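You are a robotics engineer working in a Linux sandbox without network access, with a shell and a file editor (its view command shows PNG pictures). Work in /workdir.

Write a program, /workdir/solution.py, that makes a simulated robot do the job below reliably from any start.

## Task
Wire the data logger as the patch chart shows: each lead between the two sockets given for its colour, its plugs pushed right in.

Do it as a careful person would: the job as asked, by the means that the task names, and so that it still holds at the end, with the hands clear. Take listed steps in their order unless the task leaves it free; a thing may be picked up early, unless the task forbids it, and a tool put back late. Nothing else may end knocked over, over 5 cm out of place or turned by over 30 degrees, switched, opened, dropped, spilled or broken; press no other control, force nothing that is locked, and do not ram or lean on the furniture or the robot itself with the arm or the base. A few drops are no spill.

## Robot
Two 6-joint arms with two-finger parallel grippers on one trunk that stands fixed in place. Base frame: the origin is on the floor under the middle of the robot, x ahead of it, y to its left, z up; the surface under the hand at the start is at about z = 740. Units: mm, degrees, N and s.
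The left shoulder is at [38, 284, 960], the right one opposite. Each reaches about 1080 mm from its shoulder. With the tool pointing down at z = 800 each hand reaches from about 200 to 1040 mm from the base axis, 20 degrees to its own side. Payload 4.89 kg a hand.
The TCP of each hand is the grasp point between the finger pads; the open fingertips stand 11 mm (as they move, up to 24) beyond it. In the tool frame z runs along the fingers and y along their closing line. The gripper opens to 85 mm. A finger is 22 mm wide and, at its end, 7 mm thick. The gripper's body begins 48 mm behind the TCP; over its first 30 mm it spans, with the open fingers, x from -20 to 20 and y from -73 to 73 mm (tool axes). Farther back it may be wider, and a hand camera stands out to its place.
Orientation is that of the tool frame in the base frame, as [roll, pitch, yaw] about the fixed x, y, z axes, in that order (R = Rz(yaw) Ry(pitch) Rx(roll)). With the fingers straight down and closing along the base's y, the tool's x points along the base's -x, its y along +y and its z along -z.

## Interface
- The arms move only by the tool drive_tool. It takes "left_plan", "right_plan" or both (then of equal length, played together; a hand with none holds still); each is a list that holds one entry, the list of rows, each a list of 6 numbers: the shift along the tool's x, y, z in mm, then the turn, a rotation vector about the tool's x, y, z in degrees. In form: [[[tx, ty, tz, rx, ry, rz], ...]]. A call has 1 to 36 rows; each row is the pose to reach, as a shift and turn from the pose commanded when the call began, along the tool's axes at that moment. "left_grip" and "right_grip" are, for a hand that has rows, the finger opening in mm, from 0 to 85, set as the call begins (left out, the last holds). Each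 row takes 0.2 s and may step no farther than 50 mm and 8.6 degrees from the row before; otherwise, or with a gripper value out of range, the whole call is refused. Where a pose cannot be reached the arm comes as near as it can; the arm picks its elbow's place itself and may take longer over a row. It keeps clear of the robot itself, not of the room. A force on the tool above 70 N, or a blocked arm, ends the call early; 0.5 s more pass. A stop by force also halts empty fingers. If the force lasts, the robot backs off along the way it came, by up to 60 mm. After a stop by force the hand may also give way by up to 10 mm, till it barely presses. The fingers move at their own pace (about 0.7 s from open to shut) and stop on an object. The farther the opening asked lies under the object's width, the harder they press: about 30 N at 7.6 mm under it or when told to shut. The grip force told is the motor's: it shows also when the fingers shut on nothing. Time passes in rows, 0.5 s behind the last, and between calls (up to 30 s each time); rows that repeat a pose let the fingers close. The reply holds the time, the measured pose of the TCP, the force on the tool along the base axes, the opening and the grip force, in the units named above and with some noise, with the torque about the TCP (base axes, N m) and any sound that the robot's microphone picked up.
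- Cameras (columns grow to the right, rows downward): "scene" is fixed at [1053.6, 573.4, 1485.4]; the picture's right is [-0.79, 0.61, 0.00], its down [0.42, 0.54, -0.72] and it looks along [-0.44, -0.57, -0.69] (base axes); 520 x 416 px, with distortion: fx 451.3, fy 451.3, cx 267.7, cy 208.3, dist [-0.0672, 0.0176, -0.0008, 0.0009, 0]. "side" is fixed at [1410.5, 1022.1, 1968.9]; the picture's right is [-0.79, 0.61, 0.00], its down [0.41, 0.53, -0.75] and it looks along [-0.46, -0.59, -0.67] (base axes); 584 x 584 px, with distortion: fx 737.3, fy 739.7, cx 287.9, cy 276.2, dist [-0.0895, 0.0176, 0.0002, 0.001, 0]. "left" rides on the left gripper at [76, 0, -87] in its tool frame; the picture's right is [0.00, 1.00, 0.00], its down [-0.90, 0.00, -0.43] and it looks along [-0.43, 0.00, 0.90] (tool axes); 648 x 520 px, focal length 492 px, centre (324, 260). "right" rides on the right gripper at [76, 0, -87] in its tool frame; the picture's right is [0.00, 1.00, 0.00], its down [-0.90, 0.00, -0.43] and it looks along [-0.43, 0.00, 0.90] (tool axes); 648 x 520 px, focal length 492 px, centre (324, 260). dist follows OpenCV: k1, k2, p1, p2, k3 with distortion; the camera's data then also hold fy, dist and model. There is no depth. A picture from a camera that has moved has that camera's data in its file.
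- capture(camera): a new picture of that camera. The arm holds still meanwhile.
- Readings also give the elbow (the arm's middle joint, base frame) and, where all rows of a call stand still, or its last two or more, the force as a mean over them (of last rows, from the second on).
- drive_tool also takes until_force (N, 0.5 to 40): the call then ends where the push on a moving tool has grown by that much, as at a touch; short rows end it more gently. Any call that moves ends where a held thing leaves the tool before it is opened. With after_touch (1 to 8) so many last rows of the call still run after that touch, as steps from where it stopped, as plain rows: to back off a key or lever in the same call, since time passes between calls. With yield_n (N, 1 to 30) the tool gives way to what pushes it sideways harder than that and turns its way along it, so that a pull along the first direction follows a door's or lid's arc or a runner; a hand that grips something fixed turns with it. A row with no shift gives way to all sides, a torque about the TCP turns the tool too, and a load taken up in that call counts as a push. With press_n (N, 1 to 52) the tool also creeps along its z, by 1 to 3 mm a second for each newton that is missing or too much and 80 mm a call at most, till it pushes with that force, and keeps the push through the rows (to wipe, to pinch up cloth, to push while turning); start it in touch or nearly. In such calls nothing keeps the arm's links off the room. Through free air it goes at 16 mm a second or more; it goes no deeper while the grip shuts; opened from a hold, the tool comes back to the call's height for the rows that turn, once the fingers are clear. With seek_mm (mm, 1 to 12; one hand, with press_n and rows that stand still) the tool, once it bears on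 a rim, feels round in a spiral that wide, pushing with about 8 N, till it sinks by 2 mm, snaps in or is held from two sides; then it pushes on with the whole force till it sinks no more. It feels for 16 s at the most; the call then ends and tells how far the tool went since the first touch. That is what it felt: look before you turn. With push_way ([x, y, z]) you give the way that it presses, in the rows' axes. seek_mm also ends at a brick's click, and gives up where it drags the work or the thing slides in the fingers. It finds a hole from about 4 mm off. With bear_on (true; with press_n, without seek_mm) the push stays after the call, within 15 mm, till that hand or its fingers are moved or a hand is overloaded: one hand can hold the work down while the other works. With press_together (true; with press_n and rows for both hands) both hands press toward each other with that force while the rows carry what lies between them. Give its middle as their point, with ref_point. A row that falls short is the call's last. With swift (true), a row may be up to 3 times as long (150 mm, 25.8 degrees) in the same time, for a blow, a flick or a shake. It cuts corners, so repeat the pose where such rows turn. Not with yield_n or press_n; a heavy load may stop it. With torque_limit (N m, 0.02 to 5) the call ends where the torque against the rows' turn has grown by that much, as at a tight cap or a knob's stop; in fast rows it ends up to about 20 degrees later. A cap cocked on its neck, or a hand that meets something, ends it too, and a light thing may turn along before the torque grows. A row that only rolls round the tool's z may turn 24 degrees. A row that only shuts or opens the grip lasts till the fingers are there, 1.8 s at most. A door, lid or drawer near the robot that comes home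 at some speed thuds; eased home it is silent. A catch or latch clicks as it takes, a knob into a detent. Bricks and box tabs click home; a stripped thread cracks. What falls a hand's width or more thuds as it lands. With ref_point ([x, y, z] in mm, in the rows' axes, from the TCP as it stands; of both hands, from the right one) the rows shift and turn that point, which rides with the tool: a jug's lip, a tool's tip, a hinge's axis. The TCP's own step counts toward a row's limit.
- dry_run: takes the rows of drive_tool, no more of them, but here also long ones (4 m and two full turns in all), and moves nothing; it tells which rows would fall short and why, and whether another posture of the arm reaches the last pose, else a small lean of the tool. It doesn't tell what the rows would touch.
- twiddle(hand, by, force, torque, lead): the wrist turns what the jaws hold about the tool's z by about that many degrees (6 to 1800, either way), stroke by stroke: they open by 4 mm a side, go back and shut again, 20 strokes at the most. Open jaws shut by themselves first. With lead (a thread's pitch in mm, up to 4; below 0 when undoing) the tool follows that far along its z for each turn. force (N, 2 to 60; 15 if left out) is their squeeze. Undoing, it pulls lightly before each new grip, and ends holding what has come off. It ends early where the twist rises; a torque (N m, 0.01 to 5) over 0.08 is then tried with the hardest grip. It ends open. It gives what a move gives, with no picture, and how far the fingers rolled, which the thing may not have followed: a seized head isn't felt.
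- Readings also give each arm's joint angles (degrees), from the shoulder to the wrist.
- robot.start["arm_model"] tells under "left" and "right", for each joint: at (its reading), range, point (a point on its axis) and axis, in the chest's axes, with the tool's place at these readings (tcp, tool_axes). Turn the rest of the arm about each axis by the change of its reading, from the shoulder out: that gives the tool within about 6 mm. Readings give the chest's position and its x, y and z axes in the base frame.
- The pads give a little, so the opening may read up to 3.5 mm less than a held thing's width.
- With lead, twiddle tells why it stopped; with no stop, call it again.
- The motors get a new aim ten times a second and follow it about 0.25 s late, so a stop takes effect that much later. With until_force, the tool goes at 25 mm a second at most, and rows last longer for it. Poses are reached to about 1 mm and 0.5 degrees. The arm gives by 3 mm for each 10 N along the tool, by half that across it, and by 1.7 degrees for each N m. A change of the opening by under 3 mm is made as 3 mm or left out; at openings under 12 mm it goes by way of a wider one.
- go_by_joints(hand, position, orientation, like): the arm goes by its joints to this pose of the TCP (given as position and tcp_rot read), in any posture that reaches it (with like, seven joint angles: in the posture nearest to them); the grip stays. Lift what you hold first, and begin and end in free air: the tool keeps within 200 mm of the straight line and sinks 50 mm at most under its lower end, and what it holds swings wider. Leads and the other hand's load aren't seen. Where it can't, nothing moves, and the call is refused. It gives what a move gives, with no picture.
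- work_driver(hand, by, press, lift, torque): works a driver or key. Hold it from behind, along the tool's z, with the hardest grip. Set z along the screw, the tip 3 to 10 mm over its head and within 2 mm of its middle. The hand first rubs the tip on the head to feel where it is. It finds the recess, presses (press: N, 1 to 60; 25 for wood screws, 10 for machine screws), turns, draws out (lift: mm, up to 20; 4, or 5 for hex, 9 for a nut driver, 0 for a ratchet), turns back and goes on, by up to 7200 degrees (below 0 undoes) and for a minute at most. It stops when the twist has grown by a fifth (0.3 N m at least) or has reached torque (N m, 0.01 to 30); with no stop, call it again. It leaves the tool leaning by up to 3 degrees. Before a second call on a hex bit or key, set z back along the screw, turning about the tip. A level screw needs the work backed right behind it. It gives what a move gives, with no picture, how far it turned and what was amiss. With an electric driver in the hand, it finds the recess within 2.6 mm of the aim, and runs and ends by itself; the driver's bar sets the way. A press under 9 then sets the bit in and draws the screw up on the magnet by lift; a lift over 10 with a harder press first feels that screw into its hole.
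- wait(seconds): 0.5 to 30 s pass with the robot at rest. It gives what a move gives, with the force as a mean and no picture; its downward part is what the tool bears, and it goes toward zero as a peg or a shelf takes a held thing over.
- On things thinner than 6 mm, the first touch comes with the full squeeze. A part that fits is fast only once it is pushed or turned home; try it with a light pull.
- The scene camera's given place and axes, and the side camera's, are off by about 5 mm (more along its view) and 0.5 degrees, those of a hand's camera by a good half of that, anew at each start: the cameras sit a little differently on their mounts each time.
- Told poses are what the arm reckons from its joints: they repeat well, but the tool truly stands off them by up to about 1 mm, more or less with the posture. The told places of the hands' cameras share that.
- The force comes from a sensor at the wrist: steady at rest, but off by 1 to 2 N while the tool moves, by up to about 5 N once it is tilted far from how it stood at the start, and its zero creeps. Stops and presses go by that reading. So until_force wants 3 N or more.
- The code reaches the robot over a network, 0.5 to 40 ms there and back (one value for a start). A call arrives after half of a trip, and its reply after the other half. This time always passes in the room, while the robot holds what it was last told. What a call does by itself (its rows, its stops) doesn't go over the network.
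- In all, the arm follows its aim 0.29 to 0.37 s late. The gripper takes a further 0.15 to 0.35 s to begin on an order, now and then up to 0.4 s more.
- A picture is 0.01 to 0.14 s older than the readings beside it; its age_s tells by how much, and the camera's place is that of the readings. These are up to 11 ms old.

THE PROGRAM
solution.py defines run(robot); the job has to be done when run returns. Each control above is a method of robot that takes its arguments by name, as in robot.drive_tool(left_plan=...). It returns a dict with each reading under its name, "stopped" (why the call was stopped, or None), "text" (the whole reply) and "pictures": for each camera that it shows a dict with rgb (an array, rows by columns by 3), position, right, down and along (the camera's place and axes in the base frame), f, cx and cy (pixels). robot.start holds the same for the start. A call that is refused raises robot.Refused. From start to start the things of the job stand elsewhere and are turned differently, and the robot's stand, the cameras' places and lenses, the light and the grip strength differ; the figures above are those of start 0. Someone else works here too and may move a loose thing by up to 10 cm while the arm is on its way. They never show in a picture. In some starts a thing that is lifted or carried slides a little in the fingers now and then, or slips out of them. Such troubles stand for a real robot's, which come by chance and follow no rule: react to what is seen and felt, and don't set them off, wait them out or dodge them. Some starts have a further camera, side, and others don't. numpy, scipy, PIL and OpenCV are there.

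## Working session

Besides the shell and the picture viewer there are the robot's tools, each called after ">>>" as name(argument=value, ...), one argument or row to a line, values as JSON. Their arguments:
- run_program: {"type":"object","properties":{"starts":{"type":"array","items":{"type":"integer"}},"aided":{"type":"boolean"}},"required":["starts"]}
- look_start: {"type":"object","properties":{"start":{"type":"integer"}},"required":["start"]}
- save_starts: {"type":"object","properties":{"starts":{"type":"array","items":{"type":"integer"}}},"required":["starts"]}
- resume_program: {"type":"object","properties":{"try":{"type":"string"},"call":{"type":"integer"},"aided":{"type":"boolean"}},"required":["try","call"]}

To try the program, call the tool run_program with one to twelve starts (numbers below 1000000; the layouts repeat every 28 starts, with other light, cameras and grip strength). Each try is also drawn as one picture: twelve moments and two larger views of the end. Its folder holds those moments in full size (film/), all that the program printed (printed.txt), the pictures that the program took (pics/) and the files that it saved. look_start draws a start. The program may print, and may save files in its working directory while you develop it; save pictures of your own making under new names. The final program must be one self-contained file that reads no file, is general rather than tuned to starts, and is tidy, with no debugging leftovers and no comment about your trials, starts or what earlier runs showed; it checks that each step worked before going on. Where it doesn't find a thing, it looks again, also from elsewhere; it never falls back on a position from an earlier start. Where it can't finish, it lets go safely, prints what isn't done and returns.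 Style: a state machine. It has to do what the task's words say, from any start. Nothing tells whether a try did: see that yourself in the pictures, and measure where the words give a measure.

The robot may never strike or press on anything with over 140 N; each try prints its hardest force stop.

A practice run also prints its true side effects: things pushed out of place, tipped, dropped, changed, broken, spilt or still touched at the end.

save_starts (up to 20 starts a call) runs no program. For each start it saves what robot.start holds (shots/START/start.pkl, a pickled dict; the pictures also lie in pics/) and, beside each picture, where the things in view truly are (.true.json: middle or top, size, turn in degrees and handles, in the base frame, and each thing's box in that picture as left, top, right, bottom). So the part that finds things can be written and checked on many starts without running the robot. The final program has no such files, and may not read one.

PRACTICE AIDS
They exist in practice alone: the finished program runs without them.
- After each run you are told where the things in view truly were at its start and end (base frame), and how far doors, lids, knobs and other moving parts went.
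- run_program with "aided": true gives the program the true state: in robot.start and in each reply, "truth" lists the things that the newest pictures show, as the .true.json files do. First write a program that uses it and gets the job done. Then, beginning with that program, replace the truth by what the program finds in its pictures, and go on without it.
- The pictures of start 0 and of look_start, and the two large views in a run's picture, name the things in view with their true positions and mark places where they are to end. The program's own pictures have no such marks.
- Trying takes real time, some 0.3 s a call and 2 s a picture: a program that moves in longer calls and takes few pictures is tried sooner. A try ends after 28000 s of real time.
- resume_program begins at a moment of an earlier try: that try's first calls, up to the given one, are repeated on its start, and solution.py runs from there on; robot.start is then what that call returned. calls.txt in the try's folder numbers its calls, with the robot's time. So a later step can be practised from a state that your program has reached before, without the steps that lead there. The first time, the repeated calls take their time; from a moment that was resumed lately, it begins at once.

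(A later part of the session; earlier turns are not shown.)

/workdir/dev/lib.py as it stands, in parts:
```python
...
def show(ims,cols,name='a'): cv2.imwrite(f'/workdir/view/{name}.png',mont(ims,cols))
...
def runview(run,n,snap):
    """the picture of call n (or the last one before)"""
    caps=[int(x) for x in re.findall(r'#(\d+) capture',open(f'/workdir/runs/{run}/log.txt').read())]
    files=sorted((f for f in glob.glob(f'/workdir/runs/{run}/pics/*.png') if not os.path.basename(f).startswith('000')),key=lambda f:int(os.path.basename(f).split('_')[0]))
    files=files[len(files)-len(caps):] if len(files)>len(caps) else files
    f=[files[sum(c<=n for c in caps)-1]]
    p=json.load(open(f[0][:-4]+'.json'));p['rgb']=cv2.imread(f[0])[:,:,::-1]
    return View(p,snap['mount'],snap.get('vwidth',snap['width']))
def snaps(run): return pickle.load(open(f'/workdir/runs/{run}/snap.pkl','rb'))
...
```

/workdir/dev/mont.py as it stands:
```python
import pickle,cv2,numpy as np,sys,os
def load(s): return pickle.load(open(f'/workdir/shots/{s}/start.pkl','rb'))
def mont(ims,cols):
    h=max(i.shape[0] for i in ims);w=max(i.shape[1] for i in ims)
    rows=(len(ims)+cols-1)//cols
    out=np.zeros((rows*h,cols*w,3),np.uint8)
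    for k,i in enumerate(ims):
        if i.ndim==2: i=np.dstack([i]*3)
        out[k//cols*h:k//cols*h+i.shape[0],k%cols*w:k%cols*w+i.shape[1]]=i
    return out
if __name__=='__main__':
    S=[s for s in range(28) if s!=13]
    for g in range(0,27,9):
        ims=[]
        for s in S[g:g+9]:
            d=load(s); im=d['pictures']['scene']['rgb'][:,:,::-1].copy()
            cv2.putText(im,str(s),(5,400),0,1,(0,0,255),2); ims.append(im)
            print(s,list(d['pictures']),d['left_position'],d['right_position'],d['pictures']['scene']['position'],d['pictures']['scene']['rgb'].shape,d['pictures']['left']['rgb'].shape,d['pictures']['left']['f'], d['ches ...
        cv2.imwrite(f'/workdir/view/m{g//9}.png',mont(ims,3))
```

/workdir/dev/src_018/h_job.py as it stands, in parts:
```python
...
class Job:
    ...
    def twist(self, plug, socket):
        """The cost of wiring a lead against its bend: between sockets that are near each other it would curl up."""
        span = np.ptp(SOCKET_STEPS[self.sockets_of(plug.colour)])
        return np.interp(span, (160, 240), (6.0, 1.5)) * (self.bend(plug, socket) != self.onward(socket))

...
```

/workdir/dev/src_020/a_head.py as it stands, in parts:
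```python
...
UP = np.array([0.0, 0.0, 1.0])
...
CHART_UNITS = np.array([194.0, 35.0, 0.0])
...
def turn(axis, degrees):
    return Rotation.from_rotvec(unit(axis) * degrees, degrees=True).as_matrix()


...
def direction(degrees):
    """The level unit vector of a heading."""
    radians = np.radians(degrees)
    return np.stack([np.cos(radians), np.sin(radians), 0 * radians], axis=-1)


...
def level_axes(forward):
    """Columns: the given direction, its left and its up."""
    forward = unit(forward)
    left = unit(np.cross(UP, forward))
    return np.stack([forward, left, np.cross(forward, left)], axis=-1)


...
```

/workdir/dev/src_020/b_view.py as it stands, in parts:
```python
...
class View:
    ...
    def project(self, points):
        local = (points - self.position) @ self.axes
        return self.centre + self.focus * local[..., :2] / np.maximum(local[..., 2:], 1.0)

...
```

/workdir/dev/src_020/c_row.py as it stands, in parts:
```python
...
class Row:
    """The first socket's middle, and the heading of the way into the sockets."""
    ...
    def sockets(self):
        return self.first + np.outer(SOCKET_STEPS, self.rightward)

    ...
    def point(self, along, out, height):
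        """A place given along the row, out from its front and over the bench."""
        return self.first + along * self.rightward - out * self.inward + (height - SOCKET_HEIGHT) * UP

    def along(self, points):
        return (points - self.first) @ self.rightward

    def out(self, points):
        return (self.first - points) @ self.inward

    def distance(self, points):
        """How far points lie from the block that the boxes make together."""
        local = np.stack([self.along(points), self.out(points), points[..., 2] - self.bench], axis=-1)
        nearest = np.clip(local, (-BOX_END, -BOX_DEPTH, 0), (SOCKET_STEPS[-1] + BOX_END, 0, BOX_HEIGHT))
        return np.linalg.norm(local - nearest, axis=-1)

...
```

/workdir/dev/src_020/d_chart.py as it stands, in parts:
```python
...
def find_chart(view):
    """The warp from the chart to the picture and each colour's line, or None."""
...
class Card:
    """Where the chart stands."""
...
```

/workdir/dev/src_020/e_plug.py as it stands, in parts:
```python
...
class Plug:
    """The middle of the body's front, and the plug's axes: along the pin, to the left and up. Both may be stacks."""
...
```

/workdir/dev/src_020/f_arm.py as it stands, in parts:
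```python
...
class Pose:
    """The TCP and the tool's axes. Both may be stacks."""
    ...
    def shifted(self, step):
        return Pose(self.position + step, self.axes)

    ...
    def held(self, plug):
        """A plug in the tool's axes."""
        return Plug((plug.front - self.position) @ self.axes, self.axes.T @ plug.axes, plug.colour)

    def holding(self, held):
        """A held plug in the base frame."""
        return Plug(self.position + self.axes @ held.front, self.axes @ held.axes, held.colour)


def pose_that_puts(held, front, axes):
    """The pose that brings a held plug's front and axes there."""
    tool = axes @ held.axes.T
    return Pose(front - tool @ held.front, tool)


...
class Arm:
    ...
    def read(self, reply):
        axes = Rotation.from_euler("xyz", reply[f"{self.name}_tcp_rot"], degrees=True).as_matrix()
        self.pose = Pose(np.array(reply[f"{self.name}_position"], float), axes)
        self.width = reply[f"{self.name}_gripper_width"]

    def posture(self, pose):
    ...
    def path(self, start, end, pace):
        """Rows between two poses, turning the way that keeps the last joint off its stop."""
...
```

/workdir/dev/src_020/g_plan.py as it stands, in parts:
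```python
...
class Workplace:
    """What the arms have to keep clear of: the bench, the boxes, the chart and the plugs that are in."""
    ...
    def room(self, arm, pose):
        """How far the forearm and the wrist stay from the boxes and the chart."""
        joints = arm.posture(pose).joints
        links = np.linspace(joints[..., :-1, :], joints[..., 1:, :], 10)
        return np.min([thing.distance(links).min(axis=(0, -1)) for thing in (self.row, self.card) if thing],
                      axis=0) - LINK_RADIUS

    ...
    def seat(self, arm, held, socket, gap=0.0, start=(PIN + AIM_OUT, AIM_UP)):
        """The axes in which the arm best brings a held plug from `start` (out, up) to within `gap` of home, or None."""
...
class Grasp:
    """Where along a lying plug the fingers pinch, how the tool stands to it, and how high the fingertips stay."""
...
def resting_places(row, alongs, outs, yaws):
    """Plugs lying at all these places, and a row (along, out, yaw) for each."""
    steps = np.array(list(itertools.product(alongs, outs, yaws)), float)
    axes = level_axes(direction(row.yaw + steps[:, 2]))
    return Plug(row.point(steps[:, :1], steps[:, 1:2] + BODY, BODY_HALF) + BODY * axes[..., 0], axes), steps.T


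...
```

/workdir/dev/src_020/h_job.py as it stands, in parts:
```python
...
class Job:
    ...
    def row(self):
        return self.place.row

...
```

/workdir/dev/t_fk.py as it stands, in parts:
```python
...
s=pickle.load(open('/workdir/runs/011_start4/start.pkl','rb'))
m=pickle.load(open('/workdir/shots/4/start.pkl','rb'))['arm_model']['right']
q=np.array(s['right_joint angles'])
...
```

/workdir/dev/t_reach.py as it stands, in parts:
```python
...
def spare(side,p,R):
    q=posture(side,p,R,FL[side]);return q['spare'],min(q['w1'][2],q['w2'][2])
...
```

```bash
cd /workdir && cat > dev/t_41.py <<'E'
exec(open('/workdir/dev/lib.py').read())
class R:
    def __init__(s,n): s.start=pickle.load(open(f'/workdir/shots/{n}/start.pkl','rb'))
for n in (41,32,69,97,4,7,20): print(n,R(n).start['chest position'],np.array(R(n).start['chest axes']).round(3).ravel())
arms=[Arm(R(41),'left'),Arm(R(41),'right')]
S=snaps('020_start41')
for s in S:
    if s['state']=='study' and s['n'] in (283,284,659,660):
        place=Workplace(Row(*s['row'])); place.seated=s['seated']
        print(s['n'],s['seated'],s['socket'],[ (a.name,p,place.seat(a,Grasp(-21,p).held(Plug(np.zeros(3),np.eye(3))),0) is not None) for a in arms for p in (30,22,15,40)])
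E
python dev/t_41.py; sed -n '/#282 /,/#290 /p' runs/020_start41/log.txt | cut -c1-200 | head -30
```

```text
41 [0.0, 0.0, 959.8] [1. 0. 0. 0. 1. 0. 0. 0. 1.]
32 [-0.1, -0.1, 959.9] [ 1.  0.  0. -0.  1.  0.  0.  0.  1.]
69 [0.0, -0.1, 959.9] [1. 0. 0. 0. 1. 0. 0. 0. 1.]
97 [0.1, -0.1, 960.1] [1. 0. 0. 0. 1. 0. 0. 0. 1.]
4 [0.1, -0.1, 960.0] [1. 0. 0. 0. 1. 0. 0. 0. 1.]
7 [0.0, 0.1, 960.0] [ 1.  0.  0. -0.  1.  0.  0.  0.  1.]
20 [0.0, -0.0, 960.0] [1. 0. 0. 0. 1. 0. 0. 0. 1.]
284 {3, 5, 6, 10, 11} 0 [('left', 30, False), ('left', 22, False), ('left', 15, False), ('left', 40, False), ('right', 30, False), ('right', 22, True), ('right', 15, True), ('right', 40, False)]
660 {1, 2, 3, 4, 5, 6, 7, 8, 9, 10, 11, 12, 13} 0 [('left', 30, False), ('left', 22, False), ('left', 15, False), ('left', 40, False), ('right', 30, False), ('right', 22, False), ('right', 15, True), ('right', 40, False)]
   #282 capture
   loose red(377,147,-66) orange(511,135,29) orange(575,74,18) yellow(119,285,114) yellow(160,160,28) green(58,210,26) green(13,177,13) grey(695,74,-1) grey(646,75,-2) contacts ['grey/orange', 'purple
[choose] t=689.8
=== socket 0 red seat
[study] t=689.8
   #283 t694.7 l rows11 {'left_grip': 85.0} [687.6, 17.7, 863.1] f [0.8, 0.56, 0.22] w 85.2 0.1
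   #284 capture
[choose] t=694.7
=== socket 0 red seat
[study] t=694.7
   #285 t697.8 l rows7 {'left_grip': 85.0} [663.0, 24.8, 858.1] f [0.63, 0.14, 0.82] w 85.2 0.1
   #286 capture
[choose] t=697.8
=== socket 0 red seat
[study] t=697.8
   #287 t702.1 l rows11 {'left_grip': 85.0} [700.8, 3.3, 866.5] f [1.04, 0.63, 0.59] w 85.2 0.0
   #288 capture
[choose] t=702.1
=== socket 0 red seat
[study] t=702.1
   #289 t705.4 l rows7 {'left_grip': 85.0} [687.4, 17.4, 863.9] f [1.29, 0.38, 0.77] w 85.2 0.1
   #290 capture
```

```bash
cd /workdir && cat src/d_chart.py | sed -n 1,125p; sed -n 1,17p runs/020_start41/log.txt | cut -c1-160
```

```text
# ---------------------------------------------------------------- the chart

def colour_bars(view, colour):
    """The left and right ends of long, thin, nearly level patches of a colour."""
    mask = (view.painted(colour) > 0.7).astype(np.uint8)
    mask = cv2.morphologyEx(mask, cv2.MORPH_OPEN, np.ones((2, 5), np.uint8), anchor=(2, 0))
    count, labels, sizes, _ = cv2.connectedComponentsWithStats(mask)
    bars = []
    for label in range(1, count):
        if sizes[label, cv2.CC_STAT_WIDTH] > 70:
            pixels = np.argwhere(labels == label)[:, ::-1]
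            middle = pixels.mean(axis=0)
            spreads, ways = np.linalg.eigh(np.cov(pixels.T))
            way = ways[:, 1] * np.sign(ways[0, 1])
            if spreads[1] > 80 * spreads[0] and way[0] > 0.9:
                bars.append(middle + np.outer(np.percentile((pixels - middle) @ way, (0.5, 99.5)), way))
    return bars


def on_chart(warp, across, down):
    """Pixels of a grid on the chart, where the drawn leads go across from 0 to 1 and lie one unit apart."""
    return cv2.perspectiveTransform(np.dstack(np.meshgrid(across, down)).astype(float), warp)


def find_chart(view):
    """The warp from the chart to the picture and each colour's line, or None."""
    def scatter(bars):
        return np.abs(np.diff(sorted(bars, key=lambda bar: bar[0, 1]), axis=0)[:, :, 0]).max()

    choices = list(itertools.product(*(colour_bars(view, colour)[:4] for colour in HUES)))
    if not choices:
        return None
    bars = np.array(min(choices, key=scatter))
    order = np.argsort(bars[:, :, 1].sum(axis=1))
    gaps = np.linalg.norm(np.diff(bars[order].mean(axis=1), axis=0), axis=1)
    lines = np.zeros(len(bars))
    lines[order] = np.cumsum([0, *np.round(gaps / np.median(gaps))])
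    places = np.array([(end, line) for line in lines for end in (0, 1)], float)
    warp = cv2.findHomography(places, bars.reshape(-1, 2))[0]
    if warp is None or lines.max() > 6 or len(set(lines)) < len(lines):
        return None
    if np.abs(cv2.perspectiveTransform(places[None], warp)[0] - bars.reshape(-1, 2)).max() > 4:
        return None

    def drawn(line):
        shade = sample(view.light, on_chart(warp, np.linspace(0.2, 0.8, 25), line + np.array([0.0, 0.3])))
        return np.percentile(shade[1] - shade[0], 20)

    grey = max(set(range(int(lines.max()) - 6, 7)) - set(lines), key=drawn)
    return warp, dict(zip(COLOURS, [*lines, grey]))


class Card:
    """Where the chart stands."""

    def __init__(self, view, warp):
        across, down = np.linspace(0, 1, 3), np.linspace(0, 6, 3)
        pixels = (on_chart(warp, across, down).reshape(-1, 2) - view.centre) / view.focus
        flat = grid(np.zeros(3), *np.diag(CHART_UNITS)[:2], across, down).reshape(-1, 3)
        _, swing, shift = cv2.solvePnP(flat, pixels, np.eye(3), None)
        self.origin, self.axes = view.position + view.axes @ shift.ravel(), view.axes @ cv2.Rodrigues(swing)[0]

    def distance(self, points):
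        local = (points - self.origin) @ self.axes
        return np.linalg.norm(local - np.clip(local, *CHART_CORNERS * CHART_UNITS), axis=-1)


def lettering(ink):
    """The writing in the middle of a patch, cut out and brought to one size."""
    ink = cv2.GaussianBlur(ink.astype(np.float32), (0, 0), 1.0)
    ink = ink - cv2.morphologyEx(ink, cv2.MORPH_OPEN, np.ones((31, 31), np.uint8))
    _, _, boxes, _ = cv2.connectedComponentsWithStats((ink > 0.45 * np.percentile(ink, 98)).astype(np.uint8))
    left, top, width, height, _ = boxes[1:].T
    letters = ((height > 0.25 * len(ink)) & (top > 0) & (top + height < len(ink))
               & (left > 0) & (left + width < ink.shape[1]))
    if not letters.any():
        return np.zeros((32, 128), np.float32)
    rows = slice(int(np.median(top[letters])), int(np.median((top + height)[letters])))
    columns = slice(left[letters].min(), (left + width)[letters].max())
    return cv2.GaussianBlur(cv2.resize(ink[rows, columns], (128, 32), interpolation=cv2.INTER_AREA), (0, 0), 1.2)


def socket_labels(views, row):
    """The writing over each socket from the picture that shows it best, or None where one is in no picture."""
    labels = []
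    for socket in row.sockets:
        patch = grid(socket + 29 * UP, row.rightward, -UP, np.arange(-21, 21, 0.25), np.arange(0, 19, 0.25))
        corners = patch[::15, ::33].reshape(-1, 3)
        clear = [view for view in views if view.shows(corners).all() and not view.hides(corners).any()]
        if not clear:
            return None
        view = max(clear, key=lambda view: (socket - view.position) @ row.inward / length(socket - view.position) ** 2)
        labels.append(lettering(view.sample(view.rgb.mean(axis=2), patch)))
    return labels


def match_words(words, labels, first_column):
    """For each word the label that it equals, and by how much that beats the next best reading."""
    def alike(word, label):
        padded = cv2.copyMakeBorder(word[:, first_column:], 2, 2, 4, 4, cv2.BORDER_REPLICATE)
        return cv2.matchTemplate(padded, label[:, first_column:], cv2.TM_CCOEFF_NORMED).max()

    scores = np.array([[alike(word, label) for label in labels] for word in words])
    lines, chosen = linear_sum_assignment(-scores)
    own = scores[lines, chosen]
    swapped = scores[:, chosen] + scores[:, chosen].T - own - own[:, None]
    return chosen, -swapped[~np.eye(len(own), dtype=bool)].max() * (np.sort(own)[1] > 0.55)


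def read_chart(view, warp, lines, labels):
    """Socket by socket the colour that belongs in it, and how clear the reading is."""
    wiring, clarity = {}, np.inf
    for sockets, across, first_column in ((SOURCES, (-0.62, -0.01), 0), (CHANNELS, (1.01, 1.5), 88)):
        words = []
        for line in lines.values():
            pixels = on_chart(warp, np.arange(*across, 1 / 300), line + np.arange(-0.7, 0.5, 1 / 55))
            words.append(lettering(-sample(view.rgb.mean(axis=2), pixels)))
        chosen, margin = match_words(words, [labels[socket] for socket in sockets], first_column)
        wiring.update({sockets[label]: colour for label, colour in zip(chosen, lines)})
        clarity = min(clarity, margin)
    return tuple(wiring[socket] for socket in sorted(wiring)), clarity
[find_boxes] t=0
   #1 t3.8 r rows15  [299.3, -329.4, 1250.0] f [0.2, -1.0, -0.5] w 85.2 0.0
   #2 t8.1 l rows18 {'left_grip': 85.0} [680.3, 380.6, 1060.0] f [0.6, 1.7, 1.6] w 85.2 0.2
   #3 capture
[read_wiring] t=8.1
   #4 t11.2 l rows11 {'left_grip': 85.0} [717.8, 73.1, 1122.8] f [0.73, 1.95, 2.15] w 85.2 0.0
   #5 capture
   #6 t14.4 l rows11 {'left_grip': 85.0} [885.7, -59.8, 885.3] f [0.92, 0.54, 0.45] w 85.2 0.0
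   #7 capture
   #8 t16.8 l rows8 {'left_grip': 85.0} [717.0, -42.9, 872.4] f [0.41, 1.38, 0.86] w 85.2 0.1
   #9 capture
   #10 t19.4 l rows9 {'left_grip': 85.0} [550.8, -61.0, 884.8] f [1.14, 2.09, 1.19] w 85.2 0.1
   #11 capture
   #12 t22.0 l rows9 {'left_grip': 85.0} [697.6, -129.9, 819.8] f [1.4, 0.9, 1.3] w 85.2 0.0
   #13 capture
Row(first=array([1028.1, -188.2,  773. ]), yaw=np.float64(-89.98068421357138)) [-1.  -0.5  0.2  0.1  0.   0.1] rygbyrbgogppog
   loose red(334,102,5) red(282,107,5) orange(578,47,-1) orange(526,46,-1) green(34,100,26) blue(218,56,8) blue(167,62,8) purple(463,81,20) grey(696,73,-3) grey
```

```bash
cd /workdir && cat > dev/t_41.py <<'E'
exec(open('/workdir/dev/lib.py').read())
class R:
    def __init__(s,n): s.start=pickle.load(open(f'/workdir/shots/{n}/start.pkl','rb'))
arms=[Arm(R(41),'left'),Arm(R(41),'right')]
def place_of(run):
    S=snaps(run); s=[s for s in S if s['state']=='read_wiring'][0]
    v=runview(run,5,s); ch=find_chart(v)
    place=Workplace(Row(*s['row'])); place.card=Card(v,ch[0]); return place
if __name__=='__main__':
  for run in ['020_start41','020_start32','020_start35','020_start48','018_start4','018_start7','018_start20','020_start53','020_start54','020_start28']:
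    place=place_of(run); c=place.card; row=place.row
    cor=[c.origin+c.axes@(np.array(p)*CHART_UNITS) for p in ((-0.64,-1.85,0),(1.55,-1.85,0),(-0.64,8.7,0),(1.55,8.7,0))]
    print(run,row.first,'corners',*[f"({row.along(p):.0f},{row.out(p):.0f},{p[2]:.0f})" for p in cor])
    a=arms[1]
    for p in (30,22,15,8):
        held=Grasp(-21,p).held(Plug(np.zeros(3),np.eye(3)))
        rolls=np.arange(-20,56,2.0); axes=level_axes(row.inward)@Rotation.from_euler('x',rolls[:,None],degrees=True).as_matrix()
        pose=pose_that_puts(held,row.sockets[0],axes)
        print('   ',p,place.seat(a,held,0) is not None,'spare',a.posture(pose).spare[::4].round(),'room',place.room(a,pose)[::4].round())
E
python dev/t_41.py
```

```text
020_start41 [1028.06 -188.15  773.01] corners (170,-199,1105) (595,-204,1101) (168,-95,751) (593,-100,746)
    30 False spare [-201. -167. -134. -101.  -70.  -43.  -19.   -0.   12.   18.] room [-38. -35. -33. -32. -30. -30. -31. -32. -14. -31.]
    22 False spare [-195. -159. -123.  -89.  -57.  -27.   -2.   18.   32.   39.] room [-48. -46. -44. -42. -41. -41. -42. -20. -15. -26.]
    15 False spare [-189. -152. -115.  -80.  -46.  -16.   10.   31.   46.   54.] room [-58. -55. -54. -52. -52. -52. -35. -25. -21. -23.]
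    8 False spare [-181. -143. -106.  -70.  -36.   -5.   22.   44.   59.   68.] room [-69. -67. -65. -64. -64. -65. -41. -34. -31. -33.]
020_start32 [1029.66 -185.69  772.3 ] corners (177,-206,1105) (601,-235,1100) (181,-102,750) (605,-131,746)
    30 False spare [-203. -169. -136. -103.  -72.  -45.  -21.   -2.   10.   16.] room [-11.  -9.  -7.  -5.  -4.  -4.  -4.  -5.   4. -31.]
    22 True spare [-197. -161. -125.  -91.  -59.  -29.   -4.   16.   30.   36.] room [-22. -19. -17. -16. -15. -15. -15.   5.  10. -26.]
    15 True spare [-191. -154. -117.  -82.  -48.  -18.    8.   29.   44.   52.] room [-31. -29. -27. -26. -25. -25. -10.   1.   6. -23.]
    8 False spare [-183. -145. -108.  -72.  -38.   -7.   20.   42.   57.   65.] room [-42. -40. -39. -38. -38. -38. -15.  -8. -15. -23.]
020_start35 [1028.45 -187.36  772.65] corners (31,-200,1102) (452,-255,1101) (44,-93,749) (466,-148,748)
    30 False spare [-202. -168. -134. -101.  -71.  -43.  -20.   -1.   12.   17.] room [ 31.  34.  37.  40.  41.  41.  40.  37.   4. -31.]
    22 True spare [-196. -160. -124.  -90.  -57.  -28.   -3.   17.   31.   38.] room [ 19.  23.  26.  28.  28.  27.  26.  42.  10. -26.]
    15 True spare [-189. -152. -116.  -80.  -47.  -16.   10.   31.   46.   53.] room [  9.  12.  14.  15.  15.  14.  27.  30.  14. -23.]
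    8 True spare [-182. -144. -107.  -70.  -36.   -5.   22.   43.   58.   67.] room [ -5.  -3.  -1.  -1.  -1.  -2.   9.   4.  -3. -21.]
020_start48 [1029.06 -189.28  772.18] corners (55,-233,1102) (480,-254,1102) (60,-125,749) (485,-146,749)
    30 False spare [-202. -168. -134. -101.  -71.  -43.  -20.   -1.   12.   17.] room [ 25.  27.  29.  31.  32.  33.  32.  31.   4. -31.]
    22 True spare [-195. -159. -124.  -89.  -57.  -28.   -3.   17.   31.   38.] room [ 13.  15.  17.  19.  20.  20.  20.  39.  10. -26.]
    15 True spare [-189. -152. -116.  -80.  -47.  -16.   10.   31.   46.   53.] room [  2.   4.   6.   8.   8.   9.  24.  31.  14. -23.]
    8 True spare [-182. -144. -107.  -70.  -36.   -5.   21.   43.   58.   67.] room [-11.  -9.  -7.  -6.  -6.  -6.  14.  18.  13. -21.]
018_start4 [1027.96 -188.08  772.9 ] corners (177,-204,1106) (601,-234,1102) (181,-101,752) (605,-131,747)
    30 False spare [-201. -167. -133. -101.  -70.  -43.  -19.   -0.   12.   18.] room [-12. -10.  -7.  -6.  -4.  -4.  -4.  -6.   4. -31.]
    22 True spare [-195. -159. -123.  -89.  -57.  -27.   -2.   18.   32.   39.] room [-22. -20. -18. -16. -15. -15. -16.   6.  10. -26.]
    15 True spare [-189. -152. -115.  -79.  -46.  -16.   10.   31.   46.   54.] room [-32. -30. -28. -26. -26. -26.  -9.   2.   5. -23.]
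    8 False spare [-181. -143. -106.  -70.  -36.   -5.   22.   44.   59.   68.] room [-43. -41. -40. -39. -39. -39. -15. -10. -17. -24.]
018_start7 [1027.71 -187.33  772.02] corners (31,-199,1101) (453,-252,1101) (45,-93,748) (466,-147,748)
    30 False spare [-201. -167. -133. -101.  -70.  -43.  -19.   -0.   12.   18.] room [ 29.  32.  35.  37.  39.  40.  38.  36.   4. -31.]
    22 True spare [-195. -159. -123.  -89.  -57.  -27.   -2.   18.   32.   38.] room [ 17.  20.  23.  26.  26.  25.  24.  41.  10. -26.]
    15 True spare [-189. -152. -115.  -79.  -46.  -16.   10.   31.   46.   54.] room [  6.  10.  12.  13.  13.  12.  25.  30.  14. -23.]
    8 True spare [-181. -143. -106.  -70.  -36.   -5.   22.   44.   59.   67.] room [ -7.  -5.  -3.  -3.  -3.  -4.   8.   3.  -3. -21.]
018_start20 [1028.24 -187.38  771.87] corners (55,-225,1101) (480,-247,1101) (61,-117,748) (485,-139,748)
    30 False spare [-202. -168. -134. -101.  -71.  -43.  -20.   -1.   12.   17.] room [ 18.  20.  22.  24.  25.  26.  26.  25.   4. -31.]
    22 True spare [-195. -159. -124.  -89.  -57.  -28.   -3.   17.   31.   38.] room [  6.   8.  10.  12.  13.  13.  13.  32.  10. -26.]
    15 True spare [-189. -152. -115.  -80.  -46.  -16.   10.   31.   46.   53.] room [ -5.  -3.  -1.   1.   1.   2.  17.  24.  14. -23.]
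    8 True spare [-182. -144. -106.  -70.  -36.   -5.   22.   43.   59.   67.] room [-18. -16. -14. -13. -12. -12.   7.  11.   6. -21.]
020_start53 [1028.66  -88.06  772.44] corners (185,-225,1106) (609,-249,1100) (186,-121,752) (610,-146,746)
    30 False spare [-242. -209. -176. -144. -114.  -86.  -63.  -44.  -31.  -25.] room [-59. -56. -53. -50. -48. -46. -45. -46. -47. -49.]
    22 False spare [-232. -197. -162. -129.  -97.  -68.  -44.  -24.  -10.   -3.] room [-69. -66. -63. -60. -58. -56. -56. -56. -57. -60.]
    15 False spare [-223. -187. -151. -117.  -84.  -55.  -29.   -9.    6.   13.] room [-66. -69. -72. -69. -67. -66. -65. -66. -54. -49.]
    8 False spare [-213. -176. -139. -104.  -71.  -41.  -15.    6.   21.   28.] room [-68. -71. -71. -69. -68. -68. -68. -65. -55. -53.]
020_start54 [1027.74  -37.64  771.74] corners (205,-214,1105) (629,-243,1100) (208,-112,750) (632,-141,746)
    30 False spare [-264. -231. -199. -167. -137. -110.  -87.  -68.  -55.  -48.] room [-66. -69. -72. -69. -67. -66. -65. -66. -67. -69.]
    22 False spare [-253. -218. -184. -151. -120.  -91.  -67.  -47.  -33.  -27.] room [-70. -67. -65. -64. -66. -67. -67. -67. -66. -67.]
    15 False spare [-243. -207. -172. -138. -106.  -76.  -51.  -31.  -17.  -10.] room [-65. -64. -67. -69. -70. -71. -70. -69. -67. -67.]
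    8 False spare [-230. -194. -158. -124.  -91.  -62.  -36.  -16.   -1.    6.] room [-67. -65. -66. -68. -68. -68. -67. -67. -71. -69.]
020_start28 [977.94 -87.61 772.65] corners (15,-206,1101) (438,-240,1104) (25,-100,747) (449,-134,750)
    30 False spare [-196. -163. -131.  -99.  -69.  -42.  -18.    1.   14.   19.] room [-38. -33. -28. -24. -20. -17. -14. -12.  -1. -24.]
    22 False spare [-186. -151. -117.  -83.  -52.  -23.    1.   21.   35.   41.] room [-50. -45. -40. -35. -31. -28. -23. -10.  -6. -21.]
    15 False spare [-177. -141. -105.  -71.  -38.   -9.   17.   37.   51.   58.] room [-60. -54. -49. -44. -41. -41. -25. -18. -14. -19.]
    8 False spare [-165. -129.  -92.  -57.  -24.    5.   31.   52.   66.   74.] room [-64. -61. -59. -58. -57. -47. -35. -29. -26. -28.]
```

```bash
cd /workdir && cat > dev/t_41b.py <<'E'
exec(open('/workdir/dev/t_41.py').read().replace("__name__=='__main__'","False"))
print(json.dumps(R(41).start['arm_model']['right'],default=lambda x:np.array(x).tolist())[:1200])
place=place_of('020_start41'); row=place.row; a=arms[1]
for p in (15,22,26,30,34,38):
    held=Grasp(-23,p).held(Plug(np.zeros(3),np.eye(3)))
    rolls=np.arange(32,62,4.0); axes=level_axes(row.inward)@Rotation.from_euler('x',rolls[:,None],degrees=True).as_matrix()
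    pose=pose_that_puts(held,row.sockets[0],axes); po=a.posture(pose)
    far=pose_that_puts(held,row.sockets[0]-33*row.inward,axes)
    links=np.linspace(po.joints[...,:-1,:],po.joints[...,1:,:],10)
    print(p,'spare',po.spare.round(),'gate',a.posture(far).spare.round())
    for nm,t in (('box',row),('card',place.card)):
        d=t.distance(links); print('     ',nm,*[d[:,:,k].min(axis=0).round() for k in range(3)])
    if p==30: print(po.joints[3].round(), po.lean.round(2))
E
python dev/t_41b.py
```

```text
{"at": [0.39, 10.14, 0.0, 98.32, 108.42, 90.05, 0.43], "range": [[-170.0, 170.0], [-95.0, 112.0], [0.0, 0.0], [2.0, 164.0], [-66.0, 273.0], [-170.0, 170.0], [-175.0, 175.0]], "point": [[60.0, -420.0, 0.0], [59.1, -282.0, 0.0], [59.1, -282.0, 0.0], [134.8, -412.5, 418.4], [506.6, -409.9, 294.2], [505.7, -282.9, 294.2], [605.7, -282.3, 194.2]], "axis": [[0.0, 0.0, 1.0], [-0.0069, 1.0, 0.0], [0.0, 0.0, 0.0], [-0.0069, 1.0, 0.0], [0.0069, -1.0, 0.0], [-1.0, -0.0069, 0.0007], [-0.0007, -0.0008, -1.0]], "slides": [false, false, false, false, false, false, false], "tcp": [605.6, -282.5, 52.1], "tool_axes": [[-1.0, 0.0007, 0.0007], [0.0007, 1.0, -0.0008], [-0.0007, -0.0008, -1.0]]}
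15 spare [21. 31. 39. 45. 50. 53. 54. 54.] gate [ 9. 19. 27. 33. 38. 41. 42. 41.]
      box [136. 120. 103.  86.  68.  49.  30.  11.] [136. 120. 103.  86.  68.  49.  30.  11.] [154. 140. 126. 113. 101.  90.  82.  79.]
      card [44. 48. 50. 52. 52. 52. 51. 49.] [89. 85. 81. 77. 73. 69. 65. 61.] [214. 210. 206. 202. 198. 194. 190. 186.]
22 spare [ 8. 17. 25. 31. 35. 38. 39. 37.] gate [-5.  4. 12. 18. 23. 25. 26. 25.]
      box [132. 116. 100.  82.  65.  46.  27.   8.] [132. 116. 100.  82.  65.  46.  27.   8.] [163. 151. 139. 128. 119. 111. 105. 104.]
      card [46. 52. 56. 58. 58. 58. 57. 55.] [112. 109. 105. 101.  97.  93.  89.  85.] [237. 233. 229. 225. 221. 217. 213. 209.]
26 spare [-1.  8. 16. 22. 26. 28. 28. 27.] gate [-14.  -5.   3.   9.  13.  15.  15.  14.]
      box [129. 113.  97.  80.  62.  44.  25.   6.] [129. 113.  97.  80.  62.  44.  25.   6.] [170. 159. 148. 138. 129. 123. 119. 118.]
      card [36. 52. 56. 59. 60. 60. 59. 57.] [125. 122. 118. 114. 110. 106. 103.  99.] [249. 245. 242. 238. 234. 230. 226. 222.]
30 spare [-10.  -1.   6.  11.  15.  17.  17.  16.] gate [-23. -14.  -7.  -2.   2.   4.   4.   2.]
      box [125. 110.  93.  77.  59.  41.  23.   6.] [125. 110.  93.  77.  59.  41.  23.   6.] [176. 166. 156. 148. 140. 135. 132. 132.]
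      card [42. 41. 54. 58. 60. 60. 59. 56.] [138. 134. 131. 127. 123. 119. 116. 112.] [261. 258. 254. 250. 246. 242. 239. 235.]
[[ 466. -298.  987.]
 [ 828. -190.  882.]
 [ 790.  -62.  882.]
 [ 868.  -38.  938.]] [0.61 0.62 0.64 0.65 0.67 0.68 0.69 0.7 ]
34 spare [-19. -11.  -4.   1.   4.   6.   6.   4.] gate [-33. -24. -18. -12.  -9.  -7.  -7.  -9.]
      box [121. 106.  90.  74.  57.  41.  26.  15.] [121. 106.  90.  74.  57.  41.  26.  19.] [183. 174. 165. 158. 151. 147. 145. 145.]
      card [47. 46. 45. 49. 55. 56. 54. 49.] [150. 146. 143. 139. 136. 132. 128. 125.] [273. 269. 266. 262. 258. 254. 251. 247.]
38 spare [-29. -21. -15. -10.  -7.  -6.  -6.  -8.] gate [-43. -35. -28. -23. -20. -19. -19. -21.]
      box [119. 104.  89.  74.  59.  44.  29.  16.] [119. 104.  89.  74.  59.  45.  34.  32.] [190. 182. 174. 168. 162. 159. 157. 158.]
      card [51. 51. 50. 48. 47. 45. 43. 41.] [162. 158. 154. 151. 147. 144. 140. 137.] [284. 280. 277. 273. 269. 266. 262. 259.]
```

```bash
cd /workdir && cat > dev/t_41c.py <<'E'
exec(open('/workdir/dev/t_41.py').read().replace("__name__=='__main__'","False"))
place=place_of('020_start41'); row=place.row; a=arms[1]
def dist(pose):
    po=a.posture(pose); links=np.linspace(po.joints[...,:-1,:],po.joints[...,1:,:],10)
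    return place.card.distance(links).min(axis=0), row.distance(links).min(axis=0), po.spare
for yaw in (0,40,-40):
  print('yaw',yaw)
  for out in (70,100,140,200):
    rests,_=resting_places(row,range(100,600,80),[out],[yaw])
    pose=pose_that_puts(Grasp(-21,22).held(Plug(np.zeros(3),np.eye(3))),rests.front,rests.axes)
    c,b,s=dist(pose); print('  out',out,'fore',c[:,0].round(),'wrist',c[:,1].round(),'spare',s.round())
# the carry path
held=Grasp(-21,22).held(Plug(np.zeros(3),np.eye(3)))
seat=level_axes(row.inward)@turn([1,0,0],42)
for al,yw in ((380,0),(380,-66),(200,0),(280,40)):
    p0=pose_that_puts(held,row.point(al,110,85),level_axes(direction(row.yaw+yw))); p1=pose_that_puts(held,row.sockets[0]-65*row.inward+45*UP,seat); p2=pose_that_puts(held,row.sockets[0],seat)
    P=a.path(p0,p1,40)+a.path(p1,p2,30)
    print(al,yw,[round(dist(p)[0][0]) for p in P],[round(dist(p)[1].min()) for p in P])
E
python dev/t_41c.py; grep -n "r rows" runs/020_start41/log.txt | cut -c1-150 | head -40
```

```text
yaw 0
  out 70 fore [ 64. 101. 133. 155. 166. 176. 187.] wrist [191. 191. 191. 191. 191. 191. 193.] spare [-39.  33. 103. 171. 237. 299. 357.]
  out 100 fore [ 76. 107. 140. 166. 182. 194. 210.] wrist [219. 218. 219. 219. 219. 220. 222.] spare [-53.  18.  87. 154. 218. 278. 333.]
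  out 140 fore [ 91. 103. 148. 179. 201. 218. 235.] wrist [257. 255. 256. 256. 257. 259. 261.] spare [-72.  -3.  64. 129. 191. 249. 301.]
  out 200 fore [111. 125. 162. 192. 222. 245. 267.] wrist [314. 312. 313. 313. 315. 317. 320.] spare [-104.  -37.   28.   90.  148.  203.  252.]
yaw 40
  out 70 fore [ 82. 115. 137. 148. 156. 163. 171.] wrist [164. 164. 164. 164. 164. 164. 171.] spare [ 21.  93. 163. 232. 297. 359. 415.]
  out 100 fore [ 86. 121. 149. 163. 175. 186. 198.] wrist [192. 192. 192. 192. 192. 193. 198.] spare [  7.  78. 147. 214. 277. 337. 391.]
  out 140 fore [ 88. 132. 161. 182. 198. 214. 232.] wrist [229. 229. 229. 229. 230. 231. 235.] spare [-12.  57. 124. 189. 250. 307. 357.]
  out 200 fore [110. 146. 176. 205. 227. 247. 270.] wrist [285. 285. 286. 286. 288. 290. 294.] spare [-44.  23.  88. 149. 207. 259. 306.]
yaw -40
  out 70 fore [ 52.  62. 105. 138. 153. 161. 168.] wrist [193. 179. 179. 179. 179. 179. 179.] spare [-87. -14.  58. 128. 197. 263. 325.]
  out 100 fore [ 63.  74. 112. 147. 167. 177. 188.] wrist [220. 206. 207. 207. 207. 207. 207.] spare [-100.  -28.   43.  112.  179.  243.  304.]
  out 140 fore [ 78.  89. 122. 156. 182. 199. 213.] wrist [257. 243. 244. 244. 244. 245. 246.] spare [-118.  -47.   23.   90.  155.  217.  275.]
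  out 200 fore [ 98. 111. 125. 167. 199. 224. 244.] wrist [313. 300. 300. 300. 301. 302. 304.] spare [-147.  -78.  -11.   54.  116.  175.  229.]
380 0 [188, 179, 170, 161, 148, 136, 121, 109, 96, 75, 71, 64, 56] [282, 271, 258, 245, 230, 214, 197, 180, 161, 142, 123, 107, 91]
380 -66 [150, 145, 140, 133, 127, 121, 117, 111, 104, 92, 75, 71, 64, 56] [300, 296, 289, 280, 268, 253, 235, 214, 191, 167, 142, 123, 107, 91]
200 0 [119, 115, 109, 102, 92, 75, 71, 64, 56] [272, 252, 229, 202, 173, 142, 123, 107, 91]
280 40 [166, 157, 148, 138, 128, 114, 105, 94, 75, 71, 64, 56] [247, 235, 223, 210, 197, 183, 169, 156, 142, 123, 107, 91]
2:   #1 t3.8 r rows15  [299.3, -329.4, 1250.0] f [0.2, -1.0, -0.5] w 85.2 0.0
709:   #418 t1044.9 r rows14  [513.6, -38.9, 1021.4] f [-0.8, -0.1, -0.3] w 85.2 0.1
710:   #419 t1047.6 r rows10 {'right_grip': 85.0} [628.5, -56.0, 891.3] f [0.98, 3.2, 1.65] w 85.2 0.1
712:   #421 t1049.8 r rows7 {'right_grip': 85.0} [736.5, -79.5, 877.7] f [1.0, 3.76, 0.46] w 85.2 0.1
714:   #423 t1052.3 r rows9 {'right_grip': 85.0} [698.2, -121.8, 808.3] f [-0.1, 1.9, 1.5] w 85.2 0.0
716:   #425 t1057.2 r rows20 {'right_grip': 26.4} [752.6, -35.3, 849.6] f [0.9, -3.2, 1.7] w 26.4 0.1
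717:   #426 t1061.4 r rows18 {'right_grip': 26.4} [875.8, 52.8, 831.0] f [-0.3, -2.7, 0.0] w 26.4 0.0
721:   #428 t1062.7 r rows2  [879.2, 56.7, 807.4] f [-0.4, -2.7, -1.3] w 26.4 0.1
722:   #429 t1065.4 r rows10 {'until_force': 6} [884.4, 65.7, 767.9] f [0.0, -2.3, -0.8] w 26.4 0.0
723:   #430 t1067.5 r rows4 {'right_grip': 0.0} [884.5, 65.7, 768.3] f [0.18, -2.26, 0.03] w 14.0 38.8
727:   #432 t1068.8 r rows2 {'until_force': 14.0} [884.7, 65.9, 768.9] f [-0.1, -2.5, -0.5] w 14.0 39.0
728:   #433 t1070.8 r rows5 {'until_force': 14.0} [884.6, 65.9, 799.1] f [-0.3, -2.5, -1.6] w 14.0 39.1
730:   #434 t1078.8 r rows19 {'until_force': 14.0} [885.6, -104.2, 847.9] f [-0.2, -1.9, -1.2] w 14.0 38.9
731:   #435 t1085.7 r rows19 {'until_force': 14.0} [811.2, -123.1, 820.6] f [1.4, -0.5, 1.0] w 14.0 38.1 the right forearm leant on something, up to 7
732:   #436 t1093.4 r rows15 {'until_force': 14.0} [973.4, -91.6, 835.3] f [-0.3, 2.7, -0.6] w 14.0 38.8
733:   #437 t1095.3 r rows4 {'until_force': 14.0} [972.2, -91.6, 811.2] f [-0.5, 2.0, -0.4] w 14.0 38.5
738:   #439 t1098.0 r rows8 {'until_force': 10} [971.4, -122.8, 789.0] f [-0.2, 2.9, 0.5] w 14.0 38.9
739:   #440 t1100.2 r rows8 {'until_force': 9} [971.6, -139.7, 788.6] f [1.8, 7.5, -1.8] w 14.0 38.8
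742:   #441 t1103.2 r rows11 {'until_force': 36} [971.0, -152.5, 789.0] f [3.7, 6.2, -0.4] w 14.0 38.6 stopped in row 11 (right hand): TOUCH
743:   #442 t1104.3 r rows2  [971.0, -152.5, 789.0] f [3.4, 4.78, -0.41] w 14.0 37.9
744:   #443 t1106.3 r rows7  [970.4, -153.3, 789.0] f [11.5, 37.6, -3.8] w 14.0 39.0
746:   #444 t1107.4 r rows2  [970.6, -153.2, 789.0] f [2.6, 5.4, -1.2] w 14.0 39.0
747:   #445 t1109.7 r rows8  [970.3, -161.2, 789.3] f [7.7, 27.7, -2.1] w 14.0 39.1 heard: snap
749:   #446 t1110.8 r rows2  [970.3, -161.2, 789.3] f [3.3, 5.0, -0.8] w 14.0 38.7
752:   #447 t1113.2 r rows4 {'right_grip': 21.0} [970.3, -161.1, 789.3] f [-0.07, 2.52, -0.22] w 20.8 0.1
753:   #448 t1116.4 r rows9 {'until_force': 10} [940.6, -126.8, 823.3] f [0.1, 1.4, -0.1] w 20.8 0.1
758:   #450 t1122.6 r rows27  [300.2, -329.1, 1250.9] f [-0.2, -0.3, -0.8] w 20.8 0.1
```

```bash
cd /workdir && grep -n "leant" runs/0*/log.txt | cut -c1-260 | sed 's/f \[.*\] w//' | head -40; echo; grep -h "^   #" runs/018*/log.txt runs/019*/log.txt runs/020*/log.txt | grep -v capture | sed -E 's/.*\] w [-0-9.]+ [-0-9.]+//' | sed -E 's/[0-9]+(\.[0-9]+)?/N/g' | sort | uniq -c | sort -rn | head -30
```

```text
runs/010_start4/log.txt:255:   #151 t289.8 r rows2 {'press_n': 14, 'seek_mm': 6} [1012.6, -159.9, 786.2]  14.0 40.1 the right tool went since the first touch: [0.9, -28.5, -1.0] the right forearm leant on something, up to 33 N hardest 
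runs/010_start4/log.txt:258:   #152 t291.6 r rows6 {'until_force': 35.2} [1012.4, -160.5, 786.4]  14.0 39.6 the right forearm leant on something, up to 8 N hardest press of base, trunk or arm so far: 32 N
runs/020_start41/log.txt:731:   #435 t1085.7 r rows19 {'until_force': 14.0} [811.2, -123.1, 820.6]  14.0 38.1 the right forearm leant on something, up to 7 N

  13254 
    372  heard: snap
    221  stopped in row N (left hand): TOUCH
     95  heard: snap stopped in row N (left hand): TOUCH
     57  the left tool went since the first touch: [N, -N, N] stopped in row N (left hand): it sank and bears again, or is held from two sides
     34  the left tool went since the first touch: [N, -N, -N] stopped in row N (left hand): it sank and bears again, or is held from two sides
     22  the left tool went since the first touch: [-N, -N, N] stopped in row N (left hand): it sank and bears again, or is held from two sides
     15  the left tool went since the first touch: [-N, -N, -N] stopped in row N (left hand): it sank and bears again, or is held from two sides
     11  stopped in row N (right hand): TOUCH
      9  the left tool went since the first touch: [N, -N, -N] heard: snap stopped in row N (left hand): it sank and bears again, or is held from two sides
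      8  the left tool went since the first touch: [N, -N, N] heard: snap stopped in row N (left hand): it sank and bears again, or is held from two sides
      8  the left tool went since the first touch: [-N, -N, -N] heard: snap stopped in row N (left hand): it sank and bears again, or is held from two sides
      6  heard: pop
      3  the right tool went since the first touch: [N, -N, -N] stopped in row N (right hand): it sank and bears again, or is held from two sides
      3  the right tool went since the first touch: [-N, -N, N] stopped in row N (right hand): it sank and bears again, or is held from two sides
      1  the right tool went since the first touch: [N, -N, N] stopped in row N (right hand): it sank and bears again, or is held from two sides
      1  the right tool went since the first touch: [N, -N, -N] heard: snap stopped in row N (right hand): it sank and bears again, or is held from two sides
      1  the right forearm leant on something, up to N N
      1  the left tool went since the first touch: [-N, -N, N] heard: snap stopped in row N (left hand): it sank and bears again, or is held from two sides
      1  heard: thud
      1  heard: snap stopped in row N (right hand): TOUCH
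```

```bash
cd /workdir && sed -n '728,733p' runs/020_start41/log.txt | cut -c1-300; sed -n '433,437p' runs/020_start41/calls.txt | cut -c1-200; cat runs/020_start41/printed.txt | tail -3
```

```text
   #433 t1070.8 r rows5 {'until_force': 14.0} [884.6, 65.9, 799.1] f [-0.3, -2.5, -1.6] w 14.0 39.1
[carry] t=1070.8
   #434 t1078.8 r rows19 {'until_force': 14.0} [885.6, -104.2, 847.9] f [-0.2, -1.9, -1.2] w 14.0 38.9
   #435 t1085.7 r rows19 {'until_force': 14.0} [811.2, -123.1, 820.6] f [1.4, -0.5, 1.0] w 14.0 38.1 the right forearm leant on something, up to 7 N
   #436 t1093.4 r rows15 {'until_force': 14.0} [973.4, -91.6, 835.3] f [-0.3, 2.7, -0.6] w 14.0 38.8
   #437 t1095.3 r rows4 {'until_force': 14.0} [972.2, -91.6, 811.2] f [-0.5, 2.0, -0.4] w 14.0 38.5
433 1070.8 s drive_tool
434 1078.8 s drive_tool
435 1085.7 s drive_tool
436 1093.4 s drive_tool
437 1095.3 s drive_tool
Not done: socket 1 from the left lacks its red plug.
seated 13 picks 19 sim 1660.4 real 2180
```

```bash
cd /workdir && cat > dev/t_41d.py <<'E'
exec(open('/workdir/dev/t_41.py').read().replace("__name__=='__main__'","False"))
place=place_of('020_start41'); row=place.row; a=arms[1]
def dist(pose,place=place):
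    po=a.posture(pose); links=np.linspace(po.joints[...,:-1,:],po.joints[...,1:,:],30)
    return place.card.distance(links).min(axis=0).round(), place.row.distance(links).min(axis=0).round(), po.spare.round(), po.twist.round()
S=snaps('020_start41')
s=[s for s in S if s['n']==433][-1]; e=[s for s in S if s['n']==437][-1]
held=Plug(*s['held']); p0=Pose(*s['pose']); p2=Pose(*e['pose']).shifted(23*UP)
plug=p0.holding(held); inward=pose_that_puts(held,row.point(row.along(plug.front),110,85),plug.axes)
print(s['state'],e['state'],dist(p0),dist(inward),dist(p2))
for p in a.path(inward,p2,10)[::3]: print(p.position.round(),dist(p))
try:
    S=snaps('010_start4'); s=[s for s in S if 151<=s['n']<=152]
    p4=place_of('018_start4')
    for s in s: print(s['state'],s['n'],s['pose'][0],dist(Pose(*s['pose']),p4))
except Exception as x: print(x)
E
python dev/t_41d.py
```

```text
lift carry (array([ 94., 149., 272.]), array([164., 164., 204.]), np.float64(67.0), np.float64(143.0)) (array([ 14.,  14., 141.]), array([246., 219., 219.]), np.float64(129.0), np.float64(131.0)) (array([104., 207., 327.]), array([152., 152., 233.]), np.float64(19.0), np.float64(-67.0))
[ 888. -104.  847.] (array([  9.,   9., 137.]), array([253., 224., 224.]), np.float64(117.0), np.float64(123.0))
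[ 896. -103.  846.] (array([  6.,   6., 134.]), array([272., 241., 241.]), np.float64(73.0), np.float64(100.0))
[ 905. -102.  844.] (array([  4.,  15., 143.]), array([286., 259., 249.]), np.float64(20.0), np.float64(78.0))
[ 877. -104.  838.] (array([  0.,  32., 159.]), array([282., 270., 242.]), np.float64(2.0), np.float64(57.0))
[ 837. -109.  829.] (array([  7.,  54., 180.]), array([278., 273., 234.]), np.float64(2.0), np.float64(38.0))
[ 812. -118.  822.] (array([ 24.,  87., 214.]), array([271., 275., 236.]), np.float64(2.0), np.float64(24.0))
[ 815. -125.  820.] (array([ 48., 135., 260.]), array([262., 276., 257.]), np.float64(2.0), np.float64(13.0))
[ 837. -127.  822.] (array([ 70., 176., 300.]), array([251., 269., 279.]), np.float64(2.0), np.float64(2.0))
[ 876. -121.  827.] (array([ 86., 207., 329.]), array([236., 251., 295.]), np.float64(2.0), np.float64(-13.0))
[ 926. -107.  833.] (array([ 95., 224., 344.]), array([213., 221., 281.]), np.float64(2.0), np.float64(-32.0))
[970. -92. 835.] (array([ 99., 218., 337.]), array([172., 173., 249.]), np.float64(7.0), np.float64(-57.0))
enter 151 [1012.6 -159.9  786.2] (array([ 83.,  95., 221.]), array([ 65.,  65., 110.]), np.float64(42.0), np.float64(-79.0))
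```

```bash
cd /workdir && cat >> dev/t_41d.py <<'E'
print(a.posture(inward).joints.round())
S=snaps('020_start41'); s=[s for s in S if s['state']=='read_wiring'][0]
c=place.card; cor=np.array([c.origin+c.axes@(np.array(p)*CHART_UNITS) for p in ((-0.64,-1.85,0),(1.55,-1.85,0),(1.55,8.7,0),(-0.64,8.7,0))]); print(cor.round())
ims=[]
for n in (3,5):
    v=runview('020_start41',n,s); im=bgr(v); cv2.polylines(im,[v.project(cor).astype(np.int32)],True,(255,0,255),1); ims.append(im)
show(ims,2)
E
python dev/t_41d.py | tail -8
```

```text
[[ 400. -386. 1213.]
 [ 742. -351. 1024.]
 [ 728. -218. 1024.]
 [ 822. -209. 1057.]]
[[ 858. -387. 1105.]
 [ 433. -393. 1101.]
 [ 435. -289.  746.]
 [ 860. -283.  751.]]
```

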